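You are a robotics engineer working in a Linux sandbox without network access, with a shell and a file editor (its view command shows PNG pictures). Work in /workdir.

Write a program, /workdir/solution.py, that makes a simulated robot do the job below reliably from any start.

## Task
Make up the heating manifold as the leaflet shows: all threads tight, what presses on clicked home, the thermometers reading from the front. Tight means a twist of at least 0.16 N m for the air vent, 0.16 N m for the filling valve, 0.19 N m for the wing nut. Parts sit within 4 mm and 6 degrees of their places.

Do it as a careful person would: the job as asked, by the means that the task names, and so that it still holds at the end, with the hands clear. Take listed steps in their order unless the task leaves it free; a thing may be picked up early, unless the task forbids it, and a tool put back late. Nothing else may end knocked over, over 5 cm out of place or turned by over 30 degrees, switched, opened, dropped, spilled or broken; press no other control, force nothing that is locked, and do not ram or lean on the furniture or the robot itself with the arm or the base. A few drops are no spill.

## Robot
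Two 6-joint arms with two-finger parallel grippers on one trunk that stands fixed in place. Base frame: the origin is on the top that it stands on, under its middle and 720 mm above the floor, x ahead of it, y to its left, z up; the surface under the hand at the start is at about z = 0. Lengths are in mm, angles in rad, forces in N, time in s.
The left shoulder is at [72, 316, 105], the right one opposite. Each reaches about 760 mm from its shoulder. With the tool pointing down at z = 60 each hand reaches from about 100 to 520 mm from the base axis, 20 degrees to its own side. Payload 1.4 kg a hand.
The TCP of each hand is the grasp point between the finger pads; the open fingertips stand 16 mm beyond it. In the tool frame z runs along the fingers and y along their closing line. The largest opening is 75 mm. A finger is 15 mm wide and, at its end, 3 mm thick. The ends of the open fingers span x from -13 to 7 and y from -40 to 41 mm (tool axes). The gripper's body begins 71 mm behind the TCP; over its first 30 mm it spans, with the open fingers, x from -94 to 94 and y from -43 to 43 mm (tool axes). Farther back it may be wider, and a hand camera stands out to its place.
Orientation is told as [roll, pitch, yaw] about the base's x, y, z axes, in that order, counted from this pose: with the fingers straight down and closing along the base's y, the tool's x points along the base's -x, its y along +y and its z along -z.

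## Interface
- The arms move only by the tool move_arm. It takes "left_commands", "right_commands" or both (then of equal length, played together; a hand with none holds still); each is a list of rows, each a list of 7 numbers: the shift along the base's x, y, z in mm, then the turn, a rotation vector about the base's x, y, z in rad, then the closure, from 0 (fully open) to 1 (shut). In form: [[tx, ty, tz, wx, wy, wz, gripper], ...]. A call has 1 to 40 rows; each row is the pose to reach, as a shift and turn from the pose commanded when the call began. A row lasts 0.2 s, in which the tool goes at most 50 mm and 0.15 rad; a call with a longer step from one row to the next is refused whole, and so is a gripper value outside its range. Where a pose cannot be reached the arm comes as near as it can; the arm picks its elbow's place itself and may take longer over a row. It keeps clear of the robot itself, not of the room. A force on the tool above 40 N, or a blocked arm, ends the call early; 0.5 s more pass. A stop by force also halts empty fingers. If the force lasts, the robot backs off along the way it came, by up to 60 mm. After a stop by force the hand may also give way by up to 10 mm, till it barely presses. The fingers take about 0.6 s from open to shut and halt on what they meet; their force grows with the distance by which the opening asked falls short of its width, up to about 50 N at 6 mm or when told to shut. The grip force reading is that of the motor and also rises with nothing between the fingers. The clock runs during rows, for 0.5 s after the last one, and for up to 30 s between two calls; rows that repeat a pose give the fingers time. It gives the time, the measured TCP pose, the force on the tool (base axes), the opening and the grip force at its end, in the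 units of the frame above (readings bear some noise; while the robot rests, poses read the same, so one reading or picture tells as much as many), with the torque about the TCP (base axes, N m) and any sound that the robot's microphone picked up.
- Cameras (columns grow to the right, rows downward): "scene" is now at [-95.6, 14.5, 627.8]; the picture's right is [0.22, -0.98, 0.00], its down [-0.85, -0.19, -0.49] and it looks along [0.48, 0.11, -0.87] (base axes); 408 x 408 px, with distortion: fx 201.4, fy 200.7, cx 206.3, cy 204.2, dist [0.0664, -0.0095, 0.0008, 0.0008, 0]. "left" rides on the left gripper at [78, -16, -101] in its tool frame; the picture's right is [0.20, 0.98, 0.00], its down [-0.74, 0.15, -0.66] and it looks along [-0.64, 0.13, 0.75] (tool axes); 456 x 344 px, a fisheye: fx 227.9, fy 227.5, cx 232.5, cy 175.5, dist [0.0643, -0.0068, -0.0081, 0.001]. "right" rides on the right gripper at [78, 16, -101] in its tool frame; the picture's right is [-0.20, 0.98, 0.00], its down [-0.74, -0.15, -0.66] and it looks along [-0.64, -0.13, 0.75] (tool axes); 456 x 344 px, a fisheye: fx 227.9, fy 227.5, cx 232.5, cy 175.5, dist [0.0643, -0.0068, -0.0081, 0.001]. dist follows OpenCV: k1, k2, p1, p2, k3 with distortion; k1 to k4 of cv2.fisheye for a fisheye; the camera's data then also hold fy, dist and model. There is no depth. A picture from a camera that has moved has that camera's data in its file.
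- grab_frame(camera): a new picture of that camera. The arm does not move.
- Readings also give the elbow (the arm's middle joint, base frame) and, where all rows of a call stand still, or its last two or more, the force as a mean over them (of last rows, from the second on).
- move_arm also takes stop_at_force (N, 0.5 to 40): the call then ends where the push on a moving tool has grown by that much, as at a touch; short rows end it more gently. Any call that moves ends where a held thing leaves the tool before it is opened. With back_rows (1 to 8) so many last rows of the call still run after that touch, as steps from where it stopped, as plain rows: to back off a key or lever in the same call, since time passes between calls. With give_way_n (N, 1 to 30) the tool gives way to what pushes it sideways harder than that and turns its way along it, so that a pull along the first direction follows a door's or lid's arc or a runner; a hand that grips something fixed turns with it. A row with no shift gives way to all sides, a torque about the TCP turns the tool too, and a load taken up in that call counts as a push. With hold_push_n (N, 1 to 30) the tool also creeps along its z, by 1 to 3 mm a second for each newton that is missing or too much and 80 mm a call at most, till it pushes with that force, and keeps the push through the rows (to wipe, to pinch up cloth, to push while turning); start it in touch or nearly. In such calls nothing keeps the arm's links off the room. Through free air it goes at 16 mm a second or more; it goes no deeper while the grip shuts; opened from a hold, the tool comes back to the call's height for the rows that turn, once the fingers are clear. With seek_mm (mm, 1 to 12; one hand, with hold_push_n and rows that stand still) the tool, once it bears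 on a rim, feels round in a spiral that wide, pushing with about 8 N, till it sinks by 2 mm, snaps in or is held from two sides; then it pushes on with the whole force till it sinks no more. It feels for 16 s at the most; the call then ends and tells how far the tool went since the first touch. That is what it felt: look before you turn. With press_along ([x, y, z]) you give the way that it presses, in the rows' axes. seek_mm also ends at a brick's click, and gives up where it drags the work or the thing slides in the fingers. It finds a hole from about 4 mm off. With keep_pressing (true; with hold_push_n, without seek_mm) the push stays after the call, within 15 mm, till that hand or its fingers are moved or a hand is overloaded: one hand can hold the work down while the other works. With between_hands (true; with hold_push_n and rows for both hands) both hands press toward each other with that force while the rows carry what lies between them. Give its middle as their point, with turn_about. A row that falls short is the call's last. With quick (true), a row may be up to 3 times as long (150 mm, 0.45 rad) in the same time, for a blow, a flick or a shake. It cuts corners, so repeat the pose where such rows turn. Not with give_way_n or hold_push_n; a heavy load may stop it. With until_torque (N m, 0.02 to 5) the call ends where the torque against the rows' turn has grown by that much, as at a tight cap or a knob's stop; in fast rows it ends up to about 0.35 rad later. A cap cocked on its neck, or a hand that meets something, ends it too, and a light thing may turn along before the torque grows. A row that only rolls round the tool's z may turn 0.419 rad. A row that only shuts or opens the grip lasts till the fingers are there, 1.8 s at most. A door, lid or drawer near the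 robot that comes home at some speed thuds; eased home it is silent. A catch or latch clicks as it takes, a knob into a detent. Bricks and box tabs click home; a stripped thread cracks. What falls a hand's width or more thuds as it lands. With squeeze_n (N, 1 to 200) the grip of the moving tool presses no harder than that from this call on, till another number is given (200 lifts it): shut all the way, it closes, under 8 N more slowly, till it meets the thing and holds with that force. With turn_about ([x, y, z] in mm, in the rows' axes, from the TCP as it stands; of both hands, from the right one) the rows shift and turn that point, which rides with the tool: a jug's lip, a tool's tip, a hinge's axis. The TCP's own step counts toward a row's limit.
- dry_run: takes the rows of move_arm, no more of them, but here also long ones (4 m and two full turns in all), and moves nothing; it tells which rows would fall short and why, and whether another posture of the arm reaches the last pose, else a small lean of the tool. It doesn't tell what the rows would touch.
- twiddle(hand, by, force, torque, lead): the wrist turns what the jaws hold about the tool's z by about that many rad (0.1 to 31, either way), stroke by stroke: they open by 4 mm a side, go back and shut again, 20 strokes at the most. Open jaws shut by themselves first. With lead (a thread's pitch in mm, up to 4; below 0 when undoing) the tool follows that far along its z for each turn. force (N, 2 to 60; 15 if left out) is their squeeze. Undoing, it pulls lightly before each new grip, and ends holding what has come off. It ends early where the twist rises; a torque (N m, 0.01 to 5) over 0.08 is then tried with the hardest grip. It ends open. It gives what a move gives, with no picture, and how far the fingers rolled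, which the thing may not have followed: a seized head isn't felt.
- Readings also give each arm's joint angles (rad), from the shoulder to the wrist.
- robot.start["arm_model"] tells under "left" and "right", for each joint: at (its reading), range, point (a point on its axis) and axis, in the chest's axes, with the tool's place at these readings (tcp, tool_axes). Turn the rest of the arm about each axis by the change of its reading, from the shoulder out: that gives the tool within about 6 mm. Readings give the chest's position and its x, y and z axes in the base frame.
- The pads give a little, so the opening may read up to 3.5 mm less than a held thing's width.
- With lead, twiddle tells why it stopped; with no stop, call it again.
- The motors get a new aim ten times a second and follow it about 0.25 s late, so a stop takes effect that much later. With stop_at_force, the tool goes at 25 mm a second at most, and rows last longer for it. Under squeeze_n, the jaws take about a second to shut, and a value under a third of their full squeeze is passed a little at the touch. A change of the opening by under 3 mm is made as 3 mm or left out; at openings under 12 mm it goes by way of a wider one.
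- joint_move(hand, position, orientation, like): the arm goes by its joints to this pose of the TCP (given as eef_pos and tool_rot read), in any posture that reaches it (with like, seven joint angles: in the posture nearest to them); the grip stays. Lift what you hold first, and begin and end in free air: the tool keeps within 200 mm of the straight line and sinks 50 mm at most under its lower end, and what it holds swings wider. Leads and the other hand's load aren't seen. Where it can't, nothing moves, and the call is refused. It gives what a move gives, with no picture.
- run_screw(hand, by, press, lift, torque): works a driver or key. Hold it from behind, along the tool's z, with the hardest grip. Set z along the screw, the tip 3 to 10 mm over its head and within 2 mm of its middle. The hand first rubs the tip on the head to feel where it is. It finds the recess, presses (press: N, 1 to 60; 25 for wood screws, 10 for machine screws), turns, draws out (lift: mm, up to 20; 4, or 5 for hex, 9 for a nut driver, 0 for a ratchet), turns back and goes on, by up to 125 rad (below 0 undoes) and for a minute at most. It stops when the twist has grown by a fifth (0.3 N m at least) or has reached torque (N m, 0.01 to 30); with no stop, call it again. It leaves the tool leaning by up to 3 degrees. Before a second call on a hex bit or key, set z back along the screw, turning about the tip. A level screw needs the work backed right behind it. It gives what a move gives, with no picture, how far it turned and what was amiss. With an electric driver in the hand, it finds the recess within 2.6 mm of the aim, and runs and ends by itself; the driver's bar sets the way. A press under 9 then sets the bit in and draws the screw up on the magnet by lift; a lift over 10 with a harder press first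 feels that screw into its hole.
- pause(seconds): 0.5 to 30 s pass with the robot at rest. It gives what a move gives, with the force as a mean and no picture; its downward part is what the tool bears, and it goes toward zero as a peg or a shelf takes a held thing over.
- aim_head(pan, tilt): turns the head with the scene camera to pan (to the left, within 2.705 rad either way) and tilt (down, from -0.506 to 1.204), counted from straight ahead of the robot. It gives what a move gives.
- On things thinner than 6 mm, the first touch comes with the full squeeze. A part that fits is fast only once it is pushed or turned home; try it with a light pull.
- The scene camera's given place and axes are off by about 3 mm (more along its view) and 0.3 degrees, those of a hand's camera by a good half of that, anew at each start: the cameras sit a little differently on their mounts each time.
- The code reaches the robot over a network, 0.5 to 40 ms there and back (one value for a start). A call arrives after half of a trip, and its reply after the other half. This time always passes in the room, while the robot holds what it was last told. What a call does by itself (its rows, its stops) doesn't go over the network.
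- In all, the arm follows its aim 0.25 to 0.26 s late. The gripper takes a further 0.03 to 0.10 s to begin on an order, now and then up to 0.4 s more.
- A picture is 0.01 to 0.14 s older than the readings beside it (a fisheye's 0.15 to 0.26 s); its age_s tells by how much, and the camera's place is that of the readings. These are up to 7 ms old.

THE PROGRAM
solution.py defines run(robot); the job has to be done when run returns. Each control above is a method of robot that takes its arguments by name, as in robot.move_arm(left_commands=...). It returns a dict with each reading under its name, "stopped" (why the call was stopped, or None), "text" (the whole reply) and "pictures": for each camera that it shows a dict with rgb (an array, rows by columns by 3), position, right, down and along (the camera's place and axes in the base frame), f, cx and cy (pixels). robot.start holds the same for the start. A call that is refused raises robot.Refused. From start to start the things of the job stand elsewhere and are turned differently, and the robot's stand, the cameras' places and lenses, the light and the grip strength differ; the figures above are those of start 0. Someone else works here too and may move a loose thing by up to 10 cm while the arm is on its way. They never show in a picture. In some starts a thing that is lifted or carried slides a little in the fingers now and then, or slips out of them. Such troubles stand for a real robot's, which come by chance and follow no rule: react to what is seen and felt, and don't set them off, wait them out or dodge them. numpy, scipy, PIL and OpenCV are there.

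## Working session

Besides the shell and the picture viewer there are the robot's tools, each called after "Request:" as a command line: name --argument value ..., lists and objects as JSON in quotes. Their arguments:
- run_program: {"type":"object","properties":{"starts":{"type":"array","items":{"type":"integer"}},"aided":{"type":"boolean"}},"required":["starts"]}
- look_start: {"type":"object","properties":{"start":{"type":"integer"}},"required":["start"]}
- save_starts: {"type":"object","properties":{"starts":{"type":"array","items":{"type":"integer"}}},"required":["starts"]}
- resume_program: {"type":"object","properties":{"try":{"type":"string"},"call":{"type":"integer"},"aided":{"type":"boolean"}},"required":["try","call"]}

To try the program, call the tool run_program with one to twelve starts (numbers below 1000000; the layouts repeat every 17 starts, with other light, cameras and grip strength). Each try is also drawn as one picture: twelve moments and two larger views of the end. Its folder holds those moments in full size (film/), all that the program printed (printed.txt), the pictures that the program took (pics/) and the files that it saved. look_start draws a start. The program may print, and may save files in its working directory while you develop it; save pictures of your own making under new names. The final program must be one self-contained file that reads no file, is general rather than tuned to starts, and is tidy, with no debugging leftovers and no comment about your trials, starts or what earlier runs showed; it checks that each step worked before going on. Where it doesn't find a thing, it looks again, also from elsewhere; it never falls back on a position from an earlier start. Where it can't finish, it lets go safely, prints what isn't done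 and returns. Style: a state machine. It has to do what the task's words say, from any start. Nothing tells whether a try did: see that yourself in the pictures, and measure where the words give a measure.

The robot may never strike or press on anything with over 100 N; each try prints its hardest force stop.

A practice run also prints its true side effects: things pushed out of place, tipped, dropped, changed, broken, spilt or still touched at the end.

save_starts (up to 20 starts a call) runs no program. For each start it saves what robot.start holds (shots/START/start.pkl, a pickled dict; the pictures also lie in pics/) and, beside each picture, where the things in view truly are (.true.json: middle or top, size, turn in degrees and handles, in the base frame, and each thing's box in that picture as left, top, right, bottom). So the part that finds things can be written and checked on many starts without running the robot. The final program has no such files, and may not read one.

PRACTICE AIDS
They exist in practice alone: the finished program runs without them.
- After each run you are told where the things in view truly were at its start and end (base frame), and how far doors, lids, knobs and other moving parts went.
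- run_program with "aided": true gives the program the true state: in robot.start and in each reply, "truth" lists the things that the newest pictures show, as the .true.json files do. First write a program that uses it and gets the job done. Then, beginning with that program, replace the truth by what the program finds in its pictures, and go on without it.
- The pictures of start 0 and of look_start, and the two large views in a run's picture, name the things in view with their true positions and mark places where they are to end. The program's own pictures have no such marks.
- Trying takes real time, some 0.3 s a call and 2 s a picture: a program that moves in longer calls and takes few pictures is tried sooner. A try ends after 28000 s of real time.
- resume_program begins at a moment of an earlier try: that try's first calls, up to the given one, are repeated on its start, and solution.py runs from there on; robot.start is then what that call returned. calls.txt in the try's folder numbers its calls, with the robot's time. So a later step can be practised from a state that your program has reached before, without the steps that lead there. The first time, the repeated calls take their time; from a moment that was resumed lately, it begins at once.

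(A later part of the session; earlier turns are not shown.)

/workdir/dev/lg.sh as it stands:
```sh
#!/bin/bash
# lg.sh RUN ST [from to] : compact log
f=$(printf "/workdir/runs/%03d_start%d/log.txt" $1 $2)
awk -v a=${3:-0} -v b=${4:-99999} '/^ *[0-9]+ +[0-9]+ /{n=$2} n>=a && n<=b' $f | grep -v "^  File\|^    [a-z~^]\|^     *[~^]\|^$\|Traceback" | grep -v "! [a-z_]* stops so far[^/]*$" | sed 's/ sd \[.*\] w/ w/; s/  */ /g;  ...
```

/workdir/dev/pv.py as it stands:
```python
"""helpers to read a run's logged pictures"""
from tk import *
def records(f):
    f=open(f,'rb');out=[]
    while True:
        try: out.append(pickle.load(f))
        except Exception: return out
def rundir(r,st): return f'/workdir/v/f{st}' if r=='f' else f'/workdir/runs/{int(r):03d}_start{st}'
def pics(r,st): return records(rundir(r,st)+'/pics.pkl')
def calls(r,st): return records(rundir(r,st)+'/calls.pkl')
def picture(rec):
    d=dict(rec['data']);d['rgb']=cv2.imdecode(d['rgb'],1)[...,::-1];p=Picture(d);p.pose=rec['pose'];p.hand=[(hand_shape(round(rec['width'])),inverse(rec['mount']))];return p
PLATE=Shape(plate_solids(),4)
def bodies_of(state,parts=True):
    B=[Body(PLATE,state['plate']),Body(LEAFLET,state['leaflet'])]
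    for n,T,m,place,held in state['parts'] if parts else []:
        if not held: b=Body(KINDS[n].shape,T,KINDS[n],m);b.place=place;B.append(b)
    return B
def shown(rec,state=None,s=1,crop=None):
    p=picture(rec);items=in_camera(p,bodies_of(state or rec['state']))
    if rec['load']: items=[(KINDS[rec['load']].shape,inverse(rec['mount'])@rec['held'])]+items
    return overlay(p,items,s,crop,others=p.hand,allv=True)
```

```bash
cd /workdir && W=220 dev/lg.sh 17 2 150 1000 | grep -v "manifold sup\|STATE \|checkpoint\|remeasure\| hold \|base sup" | cut -c1-200
```

```text
 283 150 missing []
 283 150 missing []
 283 150 missing []
 283 150 missing []
 283 150 SURVEYED bar(221,168)0.63 bar(167,-223)0.47 unit(524,272)0.86 clamp(499,-426)0.95 clamp(233,-532)0.89 actua(299,-270)0.92 actua(423,-273)0.89 actua(479,-489)0.85 actua(558,-516)0.77 therm(476
 283 150 SKIP ('unit', 'clamp', 'nut', 'flow', 'actuator')
 283 150 CLEAR actuator [300 -271 20.3] 6.51
 334 164 grip actuator above .635 off [0.6 -1.8 1.1|.011 .018 .018] width 38.6 of 40 loose False
 350 174 set down actuator miss [2.8 -2.3 -0.0|.001 -.010 -.014] above 1.49 F 3.44 lean .131
 354 177 CLEAR actuator [424 -274 20.3] 7.35
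 371 188 grip actuator above .461 off [1.3 -1.4 1.2|.010 -.023 .013] width 38.6 of 40 loose False
 384 196 set down actuator miss [-0.1 -2.3 -0.0|-.009 -.017 .013] above 1.07 F 1.16 lean .131
 387 199 CLEAR red thermometer [476 151 13.1] 4.66
 397 206 dial .486 turn .209
 401 208 dial .325 turn -.017
 409 213 grip red thermometer above -2.41 off [0.6 0.7 -2.4|.046 -.010 -.013] width 39.1 of 40 loose False
 412 215 dial .344 turn .017
 416 219 dial .502 turn 0
 423 223 set down red thermometer miss [-0.3 0.8 -0.0|-.012 -.007 -.002] above 3.56 F 6.28 lean 0
 427 226 dial .583 turn 0
 427 226 CLEAR flow meter [357 186 28.1] 4.84
 441 236 grip flow meter above .549 off [-0.6 -0.4 0.6|.001 .008 -.007] width 26.7 of 28 loose False
 453 245 set down flow meter miss [0.1 -1.6 -0.0|.003 .002 .014] above 1.46 F 0.28 lean 0
 456 248 CLEAR flow meter [421 181 25.6] 4.95
 468 257 grip flow meter above -0.28 off [-0.6 -0.7 -0.3|-.002 -.002 -.015] width 26 of 28 loose False
 482 267 set down flow meter miss [1.2 -1.2 -0.0|-.002 .003 -.016] above -.053 F 0.12 lean 0
 485 270 PLAN red bar [221 169 25.9] merit .633 right cost .563 final True tilt .393
 505 281 grip red bar above -.034 off [0.1 -2.1 -0.1|-.002 -.002 .015] width 35.8 of 36 loose False
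 512 287 SEEN [6.9 -2.5 37.2|.030 -.072 -.024] view 1.38
 515 289 SEEN [3.3 0.4 32.4|.042 -.050 -.011] view 1.4
 517 290 steered [-0.2 -0.2 -0.0|-.033 .013 .005] from [-1.5 0.6 -0.0|-.025 .020 .011]
 525 294 lowered [-1.5 -0.4 3.0|.017 .010 -.003] F -4.92
 525 295 SEEN [-1.2 0.6 1.8|.015 .010 -.000] view 1.43
 528 298 seated red bar sup .869 n 264 off [-0.4 -0.8 0.7|-.004 .008 .001]
 528 298 DONE red bar
 528 298 PLAN blue bar [168 -224 25.9] merit .467 right cost 14.1 final False tilt .226
 528 299 ! dry_run right hand would fall short: row 7 (row 7: the arm would meet the robot's body; short by 10.0 mm and 0.0 rad; no clear posture reaches the last pose from here; it does with the tool
 528 300 ! dry_run right hand would fall short: row 8 (row 8: the arm would meet the robot's body; short by 4.0 mm and 0.0 rad; no clear posture reaches the last pose from here; it does with the tool 
 528 301 ! dry_run right hand would fall short: row 8 (row 8: the arm would meet the robot's body; short by 4.0 mm and 0.0 rad; no clear posture reaches the last pose from here; it does with the tool 
 540 308 ! move_arm right hand out of reach, approached as far as the arm can: row 8 (row 8: the arm would meet the robot's body; short by 4.0 mm and 0.0 rad)
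 540 308 TROUBLE the right arm was stopped (it fell short)
 544 311 PLAN blue bar [170 -220 26.1] merit .469 right cost 14.2 final False tilt .254
 544 312 ! dry_run right hand would fall short: row 2 (row 2: the arm would meet the robot's body; short by 17.0 mm and 0.0 rad; no clear posture reaches the last pose from here; it does with the tool
 544 313 ! dry_run right hand would fall short: row 3 (row 3: the arm would meet the robot's body; short by 16.0 mm and 0.0 rad; no clear posture reaches the last pose from here; it does with the tool
 544 314 ! dry_run right hand would fall short: row 3 (row 3: the arm would meet the robot's body; short by 16.0 mm and 0.0 rad; no clear posture reaches the last pose from here; it does with the tool
 544 315 ! dry_run right hand would fall short: row 4 (row 4: the arm would meet the robot's body; short by 17.0 mm and 0.0 rad; no clear posture reaches the last pose from here; it does with the tool
 544 316 ! dry_run right hand would fall short: row 5 (row 5: the arm would meet the robot's body; short by 22.0 mm and 0.0 rad; no clear posture reaches the last pose from here; it does with the tool
 544 316 TROUBLE the right arm has no clear way
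 544 316 PLAN blue bar [170 -220 26.1] merit .469 left cost 21.8 final False tilt .526
 568 329 grip blue bar above .595 off [1.0 1.3 0.1|.008 .009 -.007] width 35.8 of 36 loose False
 586 341 set down blue bar miss [-2.1 2.1 -0.0|.009 .001 -.001] above 7.71 F -4.55 lean 0
 589 344 PLAN blue bar [233 -156 26.2] merit .646 right cost 13.8 final False tilt .155
 610 355 grip blue bar above .378 off [-0.4 -1.2 0.6|.001 .021 -.017] width 37.7 of 50 loose True
 629 365 set down blue bar miss [2.1 2.3 -0.0|.010 -.005 -.013] above 4.41 F 2.71 lean 0
 633 368 PLAN blue bar [228 -203 26.4] merit .765 left cost 0.55 final True tilt .386
 655 380 grip blue bar above .905 off [1.1 2.7 0.6|-.009 -.017 -.006] width 35.8 of 36 loose False
 661 386 SEEN [10.4 -7.3 43.8|-.074 -.070 .023] view -1.38
 664 388 SEEN [4.7 -5.4 28.5|-.042 -.022 .011] view -1.41
 674 394 steered [-1.5 0.8 -0.0|.012 -.005 .001] from [-3.7 4.1 -0.0|.021 .005 -.012]
 674 395 SEEN [1.4 -2.3 28.2|-.033 -.010 -.004] view -1.42
 684 401 steered [-0.3 0.7 -0.0|.010 -.006 .001] from [-0.4 1.0 -0.0|.012 -.007 .004]
 691 405 lowered [-1.5 -0.2 3.5|.009 .026 -.003] F -5.19
 691 406 SEEN [-0.3 0.5 3.5|.003 .019 -.006] view -1.44
 695 409 seated blue bar sup .927 n 283 off [-0.2 0.6 0.6|.003 .003 -.001]
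 695 409 DONE blue bar
 695 409 PLAN red thermometer [306 400 16.1] merit .956 left cost .219 final True tilt .127
 702 413 dial .509 turn .035
 705 415 dial .624 turn -.035
 710 418 grip red thermometer above .596 off [-0.2 0.1 0.6|-.000 .019 -.012] width 38.6 of 40 loose False
 712 420 dial .547 turn 0
 716 424 dial 0.44 turn 0
 716 424 SEEN [2.9 -7.4 35.6|-.034 -.072 -.007] view -.108
 719 426 dial .441 turn 0
 719 426 SEEN [2.7 -4.5 20.7|-.021 -.029 -.000] view -.097
 730 432 steered [-0.5 0.2 -0.0|-.015 .002 .005] from [-2.1 4.1 -0.0|.009 .005 -.000]
 730 433 dial .455 turn 0
 730 433 SEEN [1.2 0.0 20.4|-.000 -.028 -.005] view -.085
 735 435 steered [-0.3 0.1 -0.0|-.009 .004 .003] from [-0.6 -0.4 -0.0|-.011 .005 .005]
 738 437 lowered [-0.3 -0.5 6.3|.009 .003 -.001] F 2.46
 738 438 dial .493 turn 0
 738 438 SEEN [-0.3 -0.1 8.0|.014 .000 -.001] view -.076
 741 439 press 8 F 5 z 66.1 
 742 440 press 11 F 8.93 z 64.9 
 744 441 press 14 F 10.9 z 63.7 
 745 442 press 17 F 14.5 z 61.8 
 746 443 ! move_arm heard: snap / stopped in row 4 (left hand): the force on the tool passed its limit at 40 N (the readings are from after the stop); the commanded pose is now the measured one
 746 443 TROUBLE the left arm was stopped (stopped in row 4 (left hand): the force on the tool passed its limit at 40 N (the readings are from after the stop); the commanded pose is now the measured o
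 750 447 dial .678 turn -.017
 750 447 seated red thermometer sup 1 n 51.3 off [-0.5 -0.1 1.2|.016 -.001 -.010]
 750 447 DONE red thermometer
 750 447 PLAN blue thermometer [405 290 13.1] merit 0.74 left cost .219 final True tilt .131
 756 451 dial .569 turn .262
 760 453 dial .674 turn -.035
 765 456 grip blue thermometer above .559 off [-0.7 1.1 0.7|.021 .025 -.007] width 39.1 of 40 loose False
 767 458 dial .631 turn .017
 770 462 dial .523 turn 0
 770 462 SEEN [0.9 -5.9 29.4|-.061 -.070 -.019] view .099
 772 464 dial .513 turn 0
 772 464 SEEN [2.0 -2.8 15.5|-.029 -.055 -.010] view .134
 778 467 steered [-0.1 0.4 -0.0|.014 .030 .005] from [-1.6 2.5 -0.0|.019 .040 .010]
 785 471 lowered [-0.4 -1.0 5.5|-.012 -.019 -.007] F 4.96
 785 472 dial .477 turn 0
 785 472 SEEN [0.6 0.3 6.2|-.010 -.026 -.003] view .153
 787 473 press 8 F 6.54 z 66.4 
 788 474 press 11 F 7.82 z 66 
 789 475 press 14 F 11.3 z 64.7 
 791 476 press 17 F 13.9 z 63.4 
 792 477 press 20 F 17.2 z 62.3 
 793 478 ! move_arm heard: snap
 793 478 press 23 F 18.9 z 58.3 snap
 795 480 dial .509 turn 0
 795 480 SEEN [0.5 0.2 0.1|-.003 -.010 -.005] view .159
 799 483 dial .623 turn 0
 799 483 seated blue thermometer sup .981 n 48.9 off [-0.0 0.1 1.0|.000 -.006 -.003]
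 799 483 DONE blue thermometer
 799 483 PLAN filling valve [433 441 14.8] merit .653 left cost 8.6 final False tilt .647
 812 492 grip filling valve above 1.48 off [0.8 -0.2 1.2|-.016 .009 .001] width 28.8 of 30 loose False
 826 501 set down filling valve miss [-1.2 0.3 -0.0|.005 .015 -.028] above .147 F -0.94 lean .131
 830 504 PLAN filling valve [243 157 20.4] merit .705 right cost .108 final True tilt .001
 852 516 grip filling valve above -.571 off [1.1 -1.2 -0.6|.028 -.013 .011] width 29 of 30 loose False
 859 522 SEEN [0.6 2.7 27.9|.054 -.099 .019] view 2.05
 861 524 SEEN [-0.1 2.1 15.9|.038 -.055 .017] view 2.1
 872 530 steered [0.3 -0.5 -0.0|-.020 .029 -.040] from [0.8 -1.8 -0.0|-.026 .031 -.017]
 876 532 lowered [-1.9 0.9 1.6|.010 -.005 .043] F 4.01
 876 533 SEEN [-1.4 1.6 1.4|.014 -.004 .042] view 2.19
 896 548 stroke 4.2 of 4.2 lag/M 12/11 8/8 17/5 22/9 20/5 22/7 25/11 18/5 18/10 19/5 16/5 20/2 17/6 12/7 5/3 w 28.8 
 897 550 SEEN [-1.4 -4.9 2.6|-.016 .216 2.112] view -2
 897 550 TROUBLE the filling valve sits on the rim
 909 556 SEEN [-1.5 3.4 23.7|.091 -.080 -.022] view 1.93
 914 558 SEEN [-2.7 6.5 16.8|.039 -.043 .097] view 2.14
 924 563 steered [-.031 -.096 -0 -.014 .007 -.138] from [3.3 -6.1 -0.0|-.024 .017 -.097]
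 924 564 SEEN [3.4 1.6 15.7|.030 -.044 .141] view 2.2
 928 566 steered [.108 -.115 -0 -.004 -.004 -.207] from [-2.8 -1.3 -0.0|-.019 .021 -.141]
 933 568 lowered [-0.2 0.5 6.6|-.007 .023 .208] F 8.35
 933 569 SEEN [-2.0 1.6 9.1|-.000 .039 .199] view 2.39
 935 570 scrub 0 at [-1.35 -.411 0.15] short 0 drag 1.2 F 6.21
 936 571 scrub 1 at [.163 -1.74 .799] short 2.12 drag 1.2 F 5.1
 938 572 scrub 2 at [-1.5 1.43 .044] short .358 drag 1.56 F 5
 940 573 scrub 3 at [-1.84 -3 .558] short -.468 drag 1.62 F 4.3
 941 574 scrub 4 at [-.517 .626 .191] short 2.96 drag 1.54 F 3.9
 943 575 scrub 5 at [-3.55 -.683 -0.48] short -.474 drag 2.04 F 6
 945 576 scrub 6 at [.301 -1 .598] short 3.07 drag 1.96 F 5.2
 947 577 scrub 7 at [-3.56 .574 -.234] short .057 drag 2.49 F 6.5
 948 578 scrub 8 at [.444 -1.62 .656] short 1.02 drag 2.5 F 3.9
 950 579 scrub 9 at [-.713 2.23 .183] short 1.37 drag 2.67 F 5.5
 952 580 scrub 10 at [-2.26 -2.39 .238] short -.761 drag 2.9 F 5.7
 957 583 lowered [-2.3 0.1 9.0|-.014 .059 .195] F 10.2
 957 584 SEEN [-1.8 2.0 9.0|-.005 .057 .195] view 2.42
 962 587 SEEN [-0.7 2.1 17.2|.007 .029 .195] view 2.37
 970 590 steered [0.2 0.2 -0.0|-.008 -.032 -.099] from [1.4 -1.7 -0.0|.007 -.058 -.194]
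 975 592 lowered [-0.1 -0.5 8.7|-.009 .050 .100] F 9.66
 975 593 SEEN [1.7 -2.7 9.0|.001 .055 .104] view 2.32
 977 594 scrub 0 at [-1.15 -.232 .261] short 0 drag 1.2 F 5.98
 978 595 scrub 1 at [-1.27 1.44 -.058] short 1.4 drag 1.2 F 5.4
 980 596 scrub 2 at [-1.55 -2.89 .421] short .538 drag 1.44 F 4.4
 982 597 scrub 3 at [-.318 .651 .104] short 2.87 drag 1.53 F 6.5
 983 598 scrub 4 at [-2.44 -2.3 .236] short .164 drag 2.02 F 4.8
 985 599 scrub 5 at [.914 -1.63 .636] short 3.05 drag 2.05 F 4.8
 987 600 scrub 6 at [-3.56 .127 -.488] short -.481 drag 2.56 F 5.4
 988 601 scrub 7 at [.531 -1.75 .622] short 2.01 drag 2.48 F 6.4
 990 602 scrub 8 at [-.761 2.21 .098] short 1.3 drag 2.82 F 7.4
 992 603 scrub 9 at [-3.46 -5.16 .563] short -2.98 drag 3.04 F 4.1
 994 604 scrub 10 at [5.36 2.9 .256] short -2.16 drag 2.54 F 4.2
 999 607 lowered [7.7 -0.6 9.1|-.008 .055 .107] F 10.2
 999 608 SEEN [5.8 2.0 8.5|-.001 .057 .097] view 2.33
1002 611 SEEN [11.1 2.3 17.2|.015 .029 .101] view 2.28
1018 617 steered [0.5 -1.2 -0.0|-.012 -.004 .165] from [-10.3 -3.1 -0.0|-.001 -.056 -.101]
1018 618 SEEN [-3.4 -0.2 20.3|.030 -.030 -.166] view 1.92
1030 624 steered [1.0 -1.2 -0.0|.012 -.029 .040] from [4.4 -0.4 -0.0|-.004 -.005 .166]
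1030 625 SEEN [1.2 2.7 19.7|.016 -.008 -.042] view 2.08
1035 628 steered [0.3 -0.0 -0.0|.006 -.024 .072] from [-0.2 -3.3 -0.0|.007 -.026 .043]
1040 630 lowered [-0.4 -0.9 8.6|-.025 .044 -.068] F 9.32
1040 631 SEEN [1.9 0.5 7.7|-.018 .047 -.065] view 2.17
1042 632 scrub 0 at [-1.31 -.105 .436] short 0 drag 1.2 F 5.92
1044 633 scrub 1 at [-3.12 -1.2 .328] short .342 drag 1.2 F 4.6
1045 634 scrub 2 at [.384 -1.33 .762] short 3.46 drag 1.26 F 5.9
1047 635 scrub 3 at [-2.03 1.56 .186] short .773 drag 1.85 F 6.5
1049 636 scrub 4 at [-1.48 -2.79 1.03] short .658 drag 1.98 F 4.7
1050 637 scrub 5 at [-.559 1.24 .032] short 3.33 drag 2.09 F 5.1
1052 638 scrub 6 at [-2.17 -2.99 .594] short .206 drag 2.66 F 4.2
1054 639 scrub 7 at [7.57 4.42 .492] short -4.61 drag 2.69 F 4
1056 640 scrub 8 at [3.03 4 -.003] short 6.78 drag 1.91 F 5.4
1057 641 scrub 9 at [1.15 -4.43 1.15] short -1.59 drag 3.06 F 5.3
1059 642 scrub 10 at [1.76 .749 .406] short 3.21 drag 2.79 F 8.6
1064 645 lowered [5.4 -3.0 8.4|-.055 .055 -.061] F 8.92
1064 646 SEEN [6.1 0.9 7.7|-.052 .055 -.057] view 2.22
1067 649 SEEN [6.1 1.1 16.7|-.035 .025 -.061] view 2.16
1076 652 steered [0.3 0.1 -0.0|.007 -.006 .259] from [-4.7 0.2 -0.0|.052 -.049 .060]
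1076 653 SEEN [0.2 -0.5 16.6|.004 -.023 -.264] view 1.86
1082 656 steered [0.3 0.1 -0.0|.018 -.014 .198] from [1.2 1.9 -0.0|.015 .000 .264]
1086 658 lowered [0.5 -0.6 7.3|-.036 .031 -.202] F 8.69
1086 659 SEEN [0.8 3.1 8.5|-.028 .040 -.200] view 2.03
1088 660 scrub 0 at [-1.16 .158 .161] short 0 drag 1.2 F 6.36
1090 661 scrub 1 at [-1.97 -2.19 .836] short 1.4 drag 1.2 F 5
1092 662 scrub 2 at [-0.83 1.7 .182] short 3.37 drag 1.44 F 6.4
1093 663 scrub 3 at [-7.19 .002 -1.18] short -2.77 drag 2.01 F 4.8
1095 664 scrub 4 at [-3.06 -1.11 -.839] short 6.19 drag 1.54 F 3.6
1096 665 scrub 5 at [-4.42 1.36 -1.97] short 3.47 drag 2.59 F 6.5
1098 666 scrub 6 at [-2.05 -3.89 -3.07] short 2.21 drag 3.18 F 4.2
1103 669 lowered [-3.8 1.3 4.6|-.056 .064 -.194] F 6.48
1103 670 SEEN [-1.6 0.5 5.0|-.054 .062 -.200] view 2.1
1109 674 stroke 1 of 1 lag/M 22/8 21/7 22/8 17/2 w 28.8 
1110 676 SEEN [2.6 0.7 5.1|-.026 .063 -1.193] view 1.08
1110 676 turned 1 above 5.05 tight False
1121 682 regrip back 0.78 tilt 0.13 [-1.7 0.9 0.7|-.015 .020 .005] w 29.1
1133 688 stroke 3.7 of 3.7 lag/M 19/9 18/6 19/5 13/7 5/6 3/4 w 28.8 
1134 690 SHIFT [-5.3 -1.1 0.0|.000 .000 .034]
1134 690 SEEN [-2.8 -3.0 -0.2|-.004 .022 1.380] view -1.93
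1134 690 turned 4.7 above -.165 tight False
1152 698 regrip back 3.92 tilt 0.13 [0.2 -2.0 -2.5|-.011 .033 -.012] w 28.6
1171 712 stroke 3.9 of 3.9 lag/M 21/8 20/7 21/8 21/5 16/7 20/8 18/8 19/8 16/6 14/8 19/7 9/11 10/6 2/7 w 28.4 
1172 714 SEEN [-1.3 -2.4 0.4|-.024 -.000 -2.498] view -1.91
1172 714 turned 8.6 above .393 tight False
1190 722 regrip back 3.68 tilt 0.13 [0.5 -0.9 -0.7|-.002 .028 .004] w 28.4
1208 735 stroke 3.6 of 3.6 lag/M 21/4 23/7 18/8 18/5 20/7 20/5 15/7 19/4 20/9 17/8 17/6 15/7 2/6 w 28.4 
1209 737 SEEN [-0.6 -2.1 -0.7|-.009 .005 .188] view -1.83
1209 737 turned 12.2 above -.656 tight False
1226 744 regrip back 3.66 tilt 0.13 [1.2 -1.5 0.4|-.001 .027 .004] w 28.4
1243 757 stroke 3.7 of 3.7 lag/M 21/7 22/5 23/5 23/8 17/3 16/7 18/6 9/8 14/3 15/4 15/7 9/3 8/6 w 28.3 
1244 759 SEEN [-0.8 -2.8 -1.6|.020 .018 2.776] view -1.86
1244 759 turned 15.9 above -1.57 tight False
1261 766 regrip back 3.66 tilt 0.13 [1.0 -1.3 0.6|-.002 .027 .005] w 28.4
1278 779 stroke 3.7 of 3.7 lag/M 18/9 24/3 20/7 19/8 17/7 19/9 14/4 16/8 17/8 12/8 15/7 23/13 24/19 w 28.3 
1279 781 SEEN [-0.8 -2.4 -2.0|-.024 .004 -.901] view -1.87
1279 781 turned 19.6 above -1.97 tight False
1296 788 regrip back 3.66 tilt 0.13 [1.0 -2.0 1.6|-.004 .022 -.003] w 28.4
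1299 791 stroke 0.64 of 3.7 lag/M 45/32 98/68 80/61 w 28.8 
1300 793 SEEN [0.9 1.5 -0.9|.033 .001 -1.466] view 1.22
1300 793 turned 20.2 above -.912 tight True
1307 796 seated filling valve sup .854 n 41.6 off [0.5 0.5 -1.4|-.007 -.022 -1.465]
1307 796 DONE filling valve
1307 796 PLAN air vent [553 367 16.8] merit .761 left cost 11.1 final False tilt .252
1330 808 grip air vent above .898 off [-0.5 -0.2 1.0|.006 .008 -.001] width 31.6 of 33 loose False
1343 816 set down air vent miss [1.3 0.3 -0.0|-.019 -.012 -.027] above .012 F -0.8 lean 1.58
1346 819 PLAN air vent [313 374 16.4] merit .761 left cost 6.57 final False tilt .666
1358 828 grip air vent above -.545 off [-0.2 -1.7 -0.6|-.025 .032 .018] width 31.6 of 33 loose False
1360 831 ! dry_run left hand would fall short: row 17 (row 17: the arm would meet the robot's body; short by 19.0 mm and .052 rad; no clear posture reaches the last pose from here; it does with the to
1360 832 ! dry_run left hand would fall short: row 18 (row 18: the arm would meet the robot's body; short by 16.0 mm and .035 rad; no clear posture reaches the last pose from here; it does with the to
1360 833 ! dry_run left hand would fall short: row 17 (row 17: the arm would meet the robot's body; short by 17.0 mm and .035 rad; no clear posture reaches the last pose from here; it does with the to
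1360 834 ! dry_run left hand would fall short: row 22 (row 22: the arm would meet the robot's body; short by 19.0 mm and .052 rad; no clear posture reaches the last pose from here; it does with the to
1360 835 ! dry_run left hand would fall short: row 21 (row 21: the arm would meet the robot's body; short by 15.0 mm and .035 rad; no clear posture reaches the last pose from here; it does with the to
1379 844 set down air vent miss [0.3 -3.1 -0.0|.015 -.006 .000] above 2.41 F 3.59 lean 0
1382 847 PLAN air vent [203 28.6 29] merit .777 right cost .235 final True tilt .002
1404 859 grip air vent above -.098 off [-1.7 -0.3 -0.1|.002 .008 -.007] width 31.6 of 33 loose False
1410 865 SHIFT [5.1 -0.8 0.0|.000 .000 -.025]
1410 865 SEEN [0.6 -4.5 26.0|.027 -.048 .011] view 1.83
1415 867 SEEN [-0.5 -0.1 16.0|.035 -.014 .040] view 1.88
1422 869 steered [-0.2 0.3 -0.0|-.027 -.005 -.082] from [1.0 0.3 -0.0|-.030 -.004 -.040]
1426 871 lowered [-1.5 -0.7 1.0|.020 .026 .081] F 2.15
1426 872 SEEN [-0.8 1.5 1.4|.007 .010 .079] view 1.96
1445 886 stroke 4 of 4 lag/M 12/5 12/7 15/7 15/6 17/7 19/7 21/3 19/5 20/2 21/5 18/8 25/4 26/3 22/6 w 31.6 
1446 888 SEEN [-0.2 -1.4 1.8|-.001 .006 2.377] view -2.01
1446 888 turned 4 above 1.76 tight False
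1463 895 regrip back 3.93 tilt 0.13 [-1.2 -0.5 1.1|-.006 .021 -.003] w 31.8
1482 909 stroke 3.9 of 3.9 lag/M 9/6 17/5 17/5 20/5 19/9 17/11 15/7 12/8 14/4 16/8 11/9 18/6 11/4 0/7 w 31.6 
1483 911 SEEN [-2.5 -3.3 -0.5|-.003 .012 -1.518] view -1.95
1483 911 turned 7.9 above -.468 tight False
1501 919 regrip back 3.93 tilt 0.13 [0.8 -1.2 2.0|.009 .016 .008] w 31.6
1520 933 stroke 3.9 of 3.9 lag/M 12/8 17/5 15/6 17/3 16/4 15/8 16/8 17/4 17/7 15/2 17/6 17/5 18/7 5/8 w 31.6 
1521 935 SEEN [-0.1 -2.0 0.4|-.013 .017 .870] view -1.91
1521 935 turned 11.8 above 0.41 tight False
1540 943 regrip back 3.66 tilt 0.13 [0.2 -2.2 -0.7|-.013 .017 -.004] w 32.1
1557 956 stroke 3.7 of 3.7 lag/M 14/4 15/7 19/6 18/7 20/8 14/10 11/7 15/8 10/9 10/8 15/3 11/10 9/4 w 31.6 
1558 958 SEEN [-1.3 -2.5 -1.0|.001 -.017 -2.823] view -1.95
1558 958 turned 15.5 above -1.02 tight False
1575 965 regrip back 3.93 tilt 0.13 [-0.8 -1.1 1.4|-.006 .018 -.004] w 31.6
1592 978 stroke 3.64 of 3.9 lag/M 13/7 14/4 17/6 17/9 17/6 13/6 16/7 17/8 18/3 18/17 39/35 95/84 82/73 w 31.6 
1593 980 SEEN [-1.0 -1.1 -1.9|-.019 .016 -.093] view -1.58
1593 980 turned 19.1 above -1.94 tight True
1598 983 seated air vent sup .715 n 79.1 off [-0.3 0.1 -1.8|-.015 .009 -.098]
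1598 983 DONE air vent
1603 987 END [] setbacks 4
```

```bash
cd /workdir && W=220 dev/lg.sh 17 1 150 1000 | grep  "PLAN\|press\|snap\|seated\|TROUBLE\|lowered\|scrub 0\|SHIFT" | cut -c1-130; cat dev/zoom.py; ls runs/017_start1
```

```text
 488 277 PLAN red bar [209 185 25.9] merit .626 right cost .558 final True tilt .393
 532 303 lowered [1.1 0.2 17.1|.025 -.015 -.003] F -3.49
 534 305 scrub 0 at [.278 -1.4 -.811] short -.026 drag 1.2 F -3.1
 540 309 lowered [-2.4 -3.0 3.0|-.015 .008 -.003] F -5.31
 544 313 seated red bar sup .855 n 220 off [-0.9 -2.5 1.1|-.006 .020 .001]
 544 313 PLAN blue bar [179 -309 25.9] merit .446 right cost 15.6 final False tilt .444
 577 334 PLAN blue bar [174 -22.2 27.6] merit .721 right cost .561 final True tilt .393
 610 359 lowered [0.4 1.3 13.7|.018 -.020 .001] F -2.96
 611 361 scrub 0 at [-2.72 -1.85 -6.17] short .034 drag 1.2 F -4.7
 619 366 lowered [-1.9 0.3 3.7|-.028 -.008 .006] F -2.46
 623 370 seated blue bar sup .819 n 246 off [-.095 .148 .129 .002 -.005 .007]
 623 370 PLAN flow meter 1 [319 200 28.1] merit .912 left cost .499 final True tilt .393
 665 396 lowered [-0.7 -1.8 8.3|-.017 -.002 -.041] F 3.35
 667 398 scrub 0 at [-.537 0.25 -.038] short 0 drag 1.2 F 5.12
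 681 407 lowered [-0.5 -3.2 1.2|-.034 .017 -.028] F 3.76
 683 409 press 8 F 10.7 z 57.8 
 684 410 press 11 F 12.3 z 57.3 
 686 411 press 14 F 16.5 z 56.7 
 687 412 press 17 F 16.3 z 56.1 
 688 413 ! move_arm heard: snap
 688 413 press 20 F 18.7 z 54.5 snap
 694 418 seated flow meter sup .969 n 37.3 off [0.6 -2.1 -1.5|-.002 -.004 -.002]
 694 418 PLAN flow meter 2 [345 309 28.1] merit .909 left cost .953 final True tilt .393
 739 443 lowered [-0.7 1.1 7.9|.009 -.032 -.028] F 3.34
 741 445 scrub 0 at [-.609 0.2 -0.06] short 0 drag 1.2 F 5.28
 761 458 lowered [6.6 -6.1 8.3|-.022 -.046 -.032] F 3.62
 787 473 lowered [1.6 -2.6 1.4|-.011 .035 .341] F 1.82
 791 475 press 8 F 9.46 z 57.4 
 792 476 press 11 F 7.49 z 57 
 794 477 press 14 F 14 z 55.8 
 795 478 press 17 F 16.6 z 55.3 
 796 479 ! move_arm heard: snap
 796 479 press 20 F 19.2 z 54.1 snap
 804 484 seated flow meter sup .975 n 49.7 off [2.3 -1.5 -0.3|.001 -.006 -.009]
 804 484 PLAN flow meter 3 [369 384 24.8] merit .944 left cost 4.76 final False tilt .009
 833 504 PLAN flow meter 3 [223 126 25.9] merit .944 right cost .291 final True tilt .131
 878 532 lowered [0.0 -0.4 5.3|.018 -.017 .096] F 2.28
 880 534 scrub 0 at [-1.49 -.072 -6.92] short 0 drag 1.2 F 4.02
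 901 547 lowered [1.0 -0.1 -0.1|.007 -.003 .089] F 3.6
 903 549 press 8 F 10.7 z 55.5 
 904 550 press 11 F 13.8 z 54.9 
 905 551 press 14 F 14.8 z 54.2 
 907 552 ! move_arm heard: snap
 907 552 press 17 F 16.6 z 52.6 snap
 913 557 seated flow meter sup .912 n 36.7 off [0.6 1.1 -1.5|.012 -.002 .003]
 913 557 PLAN flow meter 4 [363 264 9.64] merit .919 left cost 13.6 final False tilt .019
 947 579 PLAN flow meter 4 [302 253 10.8] merit .949 left cost 9.91 final False tilt .661
 979 602 PLAN flow meter 4 [217 132 27.4] merit .959 right cost .288 final True tilt 0.13
1019 626 lowered [-1.1 0.8 0.5|.024 -.009 .124] F 0.52
1021 628 press 8 F 5.79 z 55.6 
1023 629 press 11 F 8.55 z 55 
1024 630 press 14 F 12.5 z 54.4 
1025 631 press 17 F 16.3 z 53.6 
1027 632 ! move_arm heard: snap
1027 632 press 20 F 18.9 z 52 snap
1033 637 seated flow meter sup .947 n 33.6 off [0.9 1.6 -2.0|-.002 -.014 -.002]
1033 637 PLAN actuator 1 [330 -414 24.5] merit .955 right cost .108 final True tilt .131
1074 662 lowered [-0.6 0.4 2.1|-.002 -.026 -.105] F 3.79
1076 664 press 8 F 6.82 z 58.9 
1077 665 press 11 F 8.65 z 58.3 
1078 666 press 14 F 11.6 z 57.5 
1080 667 press 17 F 14.5 z 56.7 
1081 668 ! move_arm heard: snap
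1081 668 press 20 F 18.6 z 55.5 snap
1090 673 seated actuator sup .951 n 134 off [0.0 0.3 2.2|.007 -.015 -.005]
1090 673 PLAN actuator 2 [263 -227 20.3] merit .766 right cost 5.87 final False tilt .664
1130 700 PLAN actuator 2 [233 -194 26.9] merit .955 right cost .245 final True tilt .129
1164 723 lowered [-0.6 -1.7 1.0|.020 .004 .017] F 2.97
1166 725 press 8 F 7.62 z 58.6 
1167 726 press 11 F 9.62 z 58.1 
1168 727 press 14 F 12.8 z 57.2 
1170 728 press 17 F 15.5 z 56.8 
1171 729 ! move_arm heard: snap
1171 729 press 20 F 19.5 z 55.4 snap
1177 734 seated actuator sup 0.92 n 107 off [0.1 -0.1 0.7|.020 -.003 -.001]
1177 734 PLAN actuator 3 [239 -410 21.2] merit .953 right cost 5.84 final False tilt .664
1215 756 PLAN actuator 3 [258 -427 26.9] merit .953 right cost .142 final True tilt 0.13
1249 778 lowered [-1.1 -1.1 1.0|.004 .002 .065] F 2.54
1253 780 press 8 F 6.08 z 59.1 
1254 781 press 11 F 10.2 z 58.7 
1256 782 press 14 F 13.2 z 58.2 
1257 783 press 17 F 15.4 z 57.5 
1258 784 ! move_arm heard: snap
1258 784 press 20 F 19.1 z 56.3 snap
1267 789 seated actuator sup .914 n 104 off [0.1 0.3 -0.0|.011 .003 .002]
1267 789 PLAN actuator 4 [249 -68.4 22] merit .911 right cost 9.94 final False tilt .022
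1302 811 PLAN actuator 4 [178 -101 21.9] merit .963 right cost 5.84 final False tilt .656
1302 816 TROUBLE the right arm has no clear way
1302 816 PLAN actuator 4 [178 -101 21.9] merit .963 left cost 6.33 final False tilt .526
1344 841 PLAN actuator 4 [181 -96.6 26.1] merit .963 right cost .203 final True tilt 0.14
1388 867 lowered [-1.1 1.0 1.8|.002 -.027 -.055] F 3.52
1390 869 press 8 F 7.78 z 59.3 
1391 870 press 11 F 9.35 z 58.6 
1392 871 press 14 F 11.6 z 58.2 
1394 872 press 17 F 15.3 z 57.7 
1395 873 ! move_arm heard: snap
1395 873 press 20 F 20 z 56.2 snap
1401 878 seated actuator sup .935 n 118 off [-0.1 -0.1 1.5|-.016 -.003 .002]
"""zoom.py RUN ST kindword n1 n2 ... : crop round the (held or nearest) part, raw and with the model"""
from pv import *
r,st,word=sys.argv[1],int(sys.argv[2]),sys.argv[3];P=pics(r,st);ims=[];lab=[];H=int(os.environ.get('H',50));S=int(os.environ.get('S',3))
for a in sys.argv[4:]:
    i=next(i for i,p in enumerate(P) if p['n']==int(a));p=P[i];nx=P[min(i+1,len(P)-1)];pic=picture(p)
    if p['load']:
        rec=dict(p,held=nx['held'] if nx['load'] else p['held']);c=apply(inverse(p['mount'])@rec['held'],KINDS[p['load']].middle);state=p['state']
    else:
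        rec=p;state=nx['state']
        c=min((apply(inverse(p['pose'])@T,KINDS[n].middle) for n,T,*_ in state['parts'] if word in n),key=length)
        state=dict(state,parts=[(n,T,m,pl,False) for n,T,m,pl,h in state['parts']])
    u,v=pic.pixels(c).astype(int);u=int(np.clip(u,H+15,441-H));v=int(np.clip(v,H,344-H));crop=(u-H-15,v-H,u+H+15,v+H)
    ims+=[up(pic.rgb[crop[1]:crop[3],crop[0]:crop[2]].astype(np.uint8),S)[::-1,::-1],shown(rec,state,S,crop)];lab+=[a,a]
sheet(ims,int(os.environ.get('C',4)),labels=lab)
calls.pkl
calls.txt
ck_0277.bin
ck_0313.bin
ck_0370.bin
ck_0418.bin
ck_0484.bin
ck_0557.bin
ck_0637.bin
ck_0673.bin
ck_0734.bin
ck_0789.bin
ck_0878.bin
film
film.png
log.txt
pics
pics.pkl
printed.txt
solution.py
state.pkl
```

```bash
cd /workdir && H=70 S=4 C=4 python3 dev/zoom.py 17 2 valve 533 550 556 558 569 584 670 676 2>&1 | tail -3
```

```text
(no output)
```

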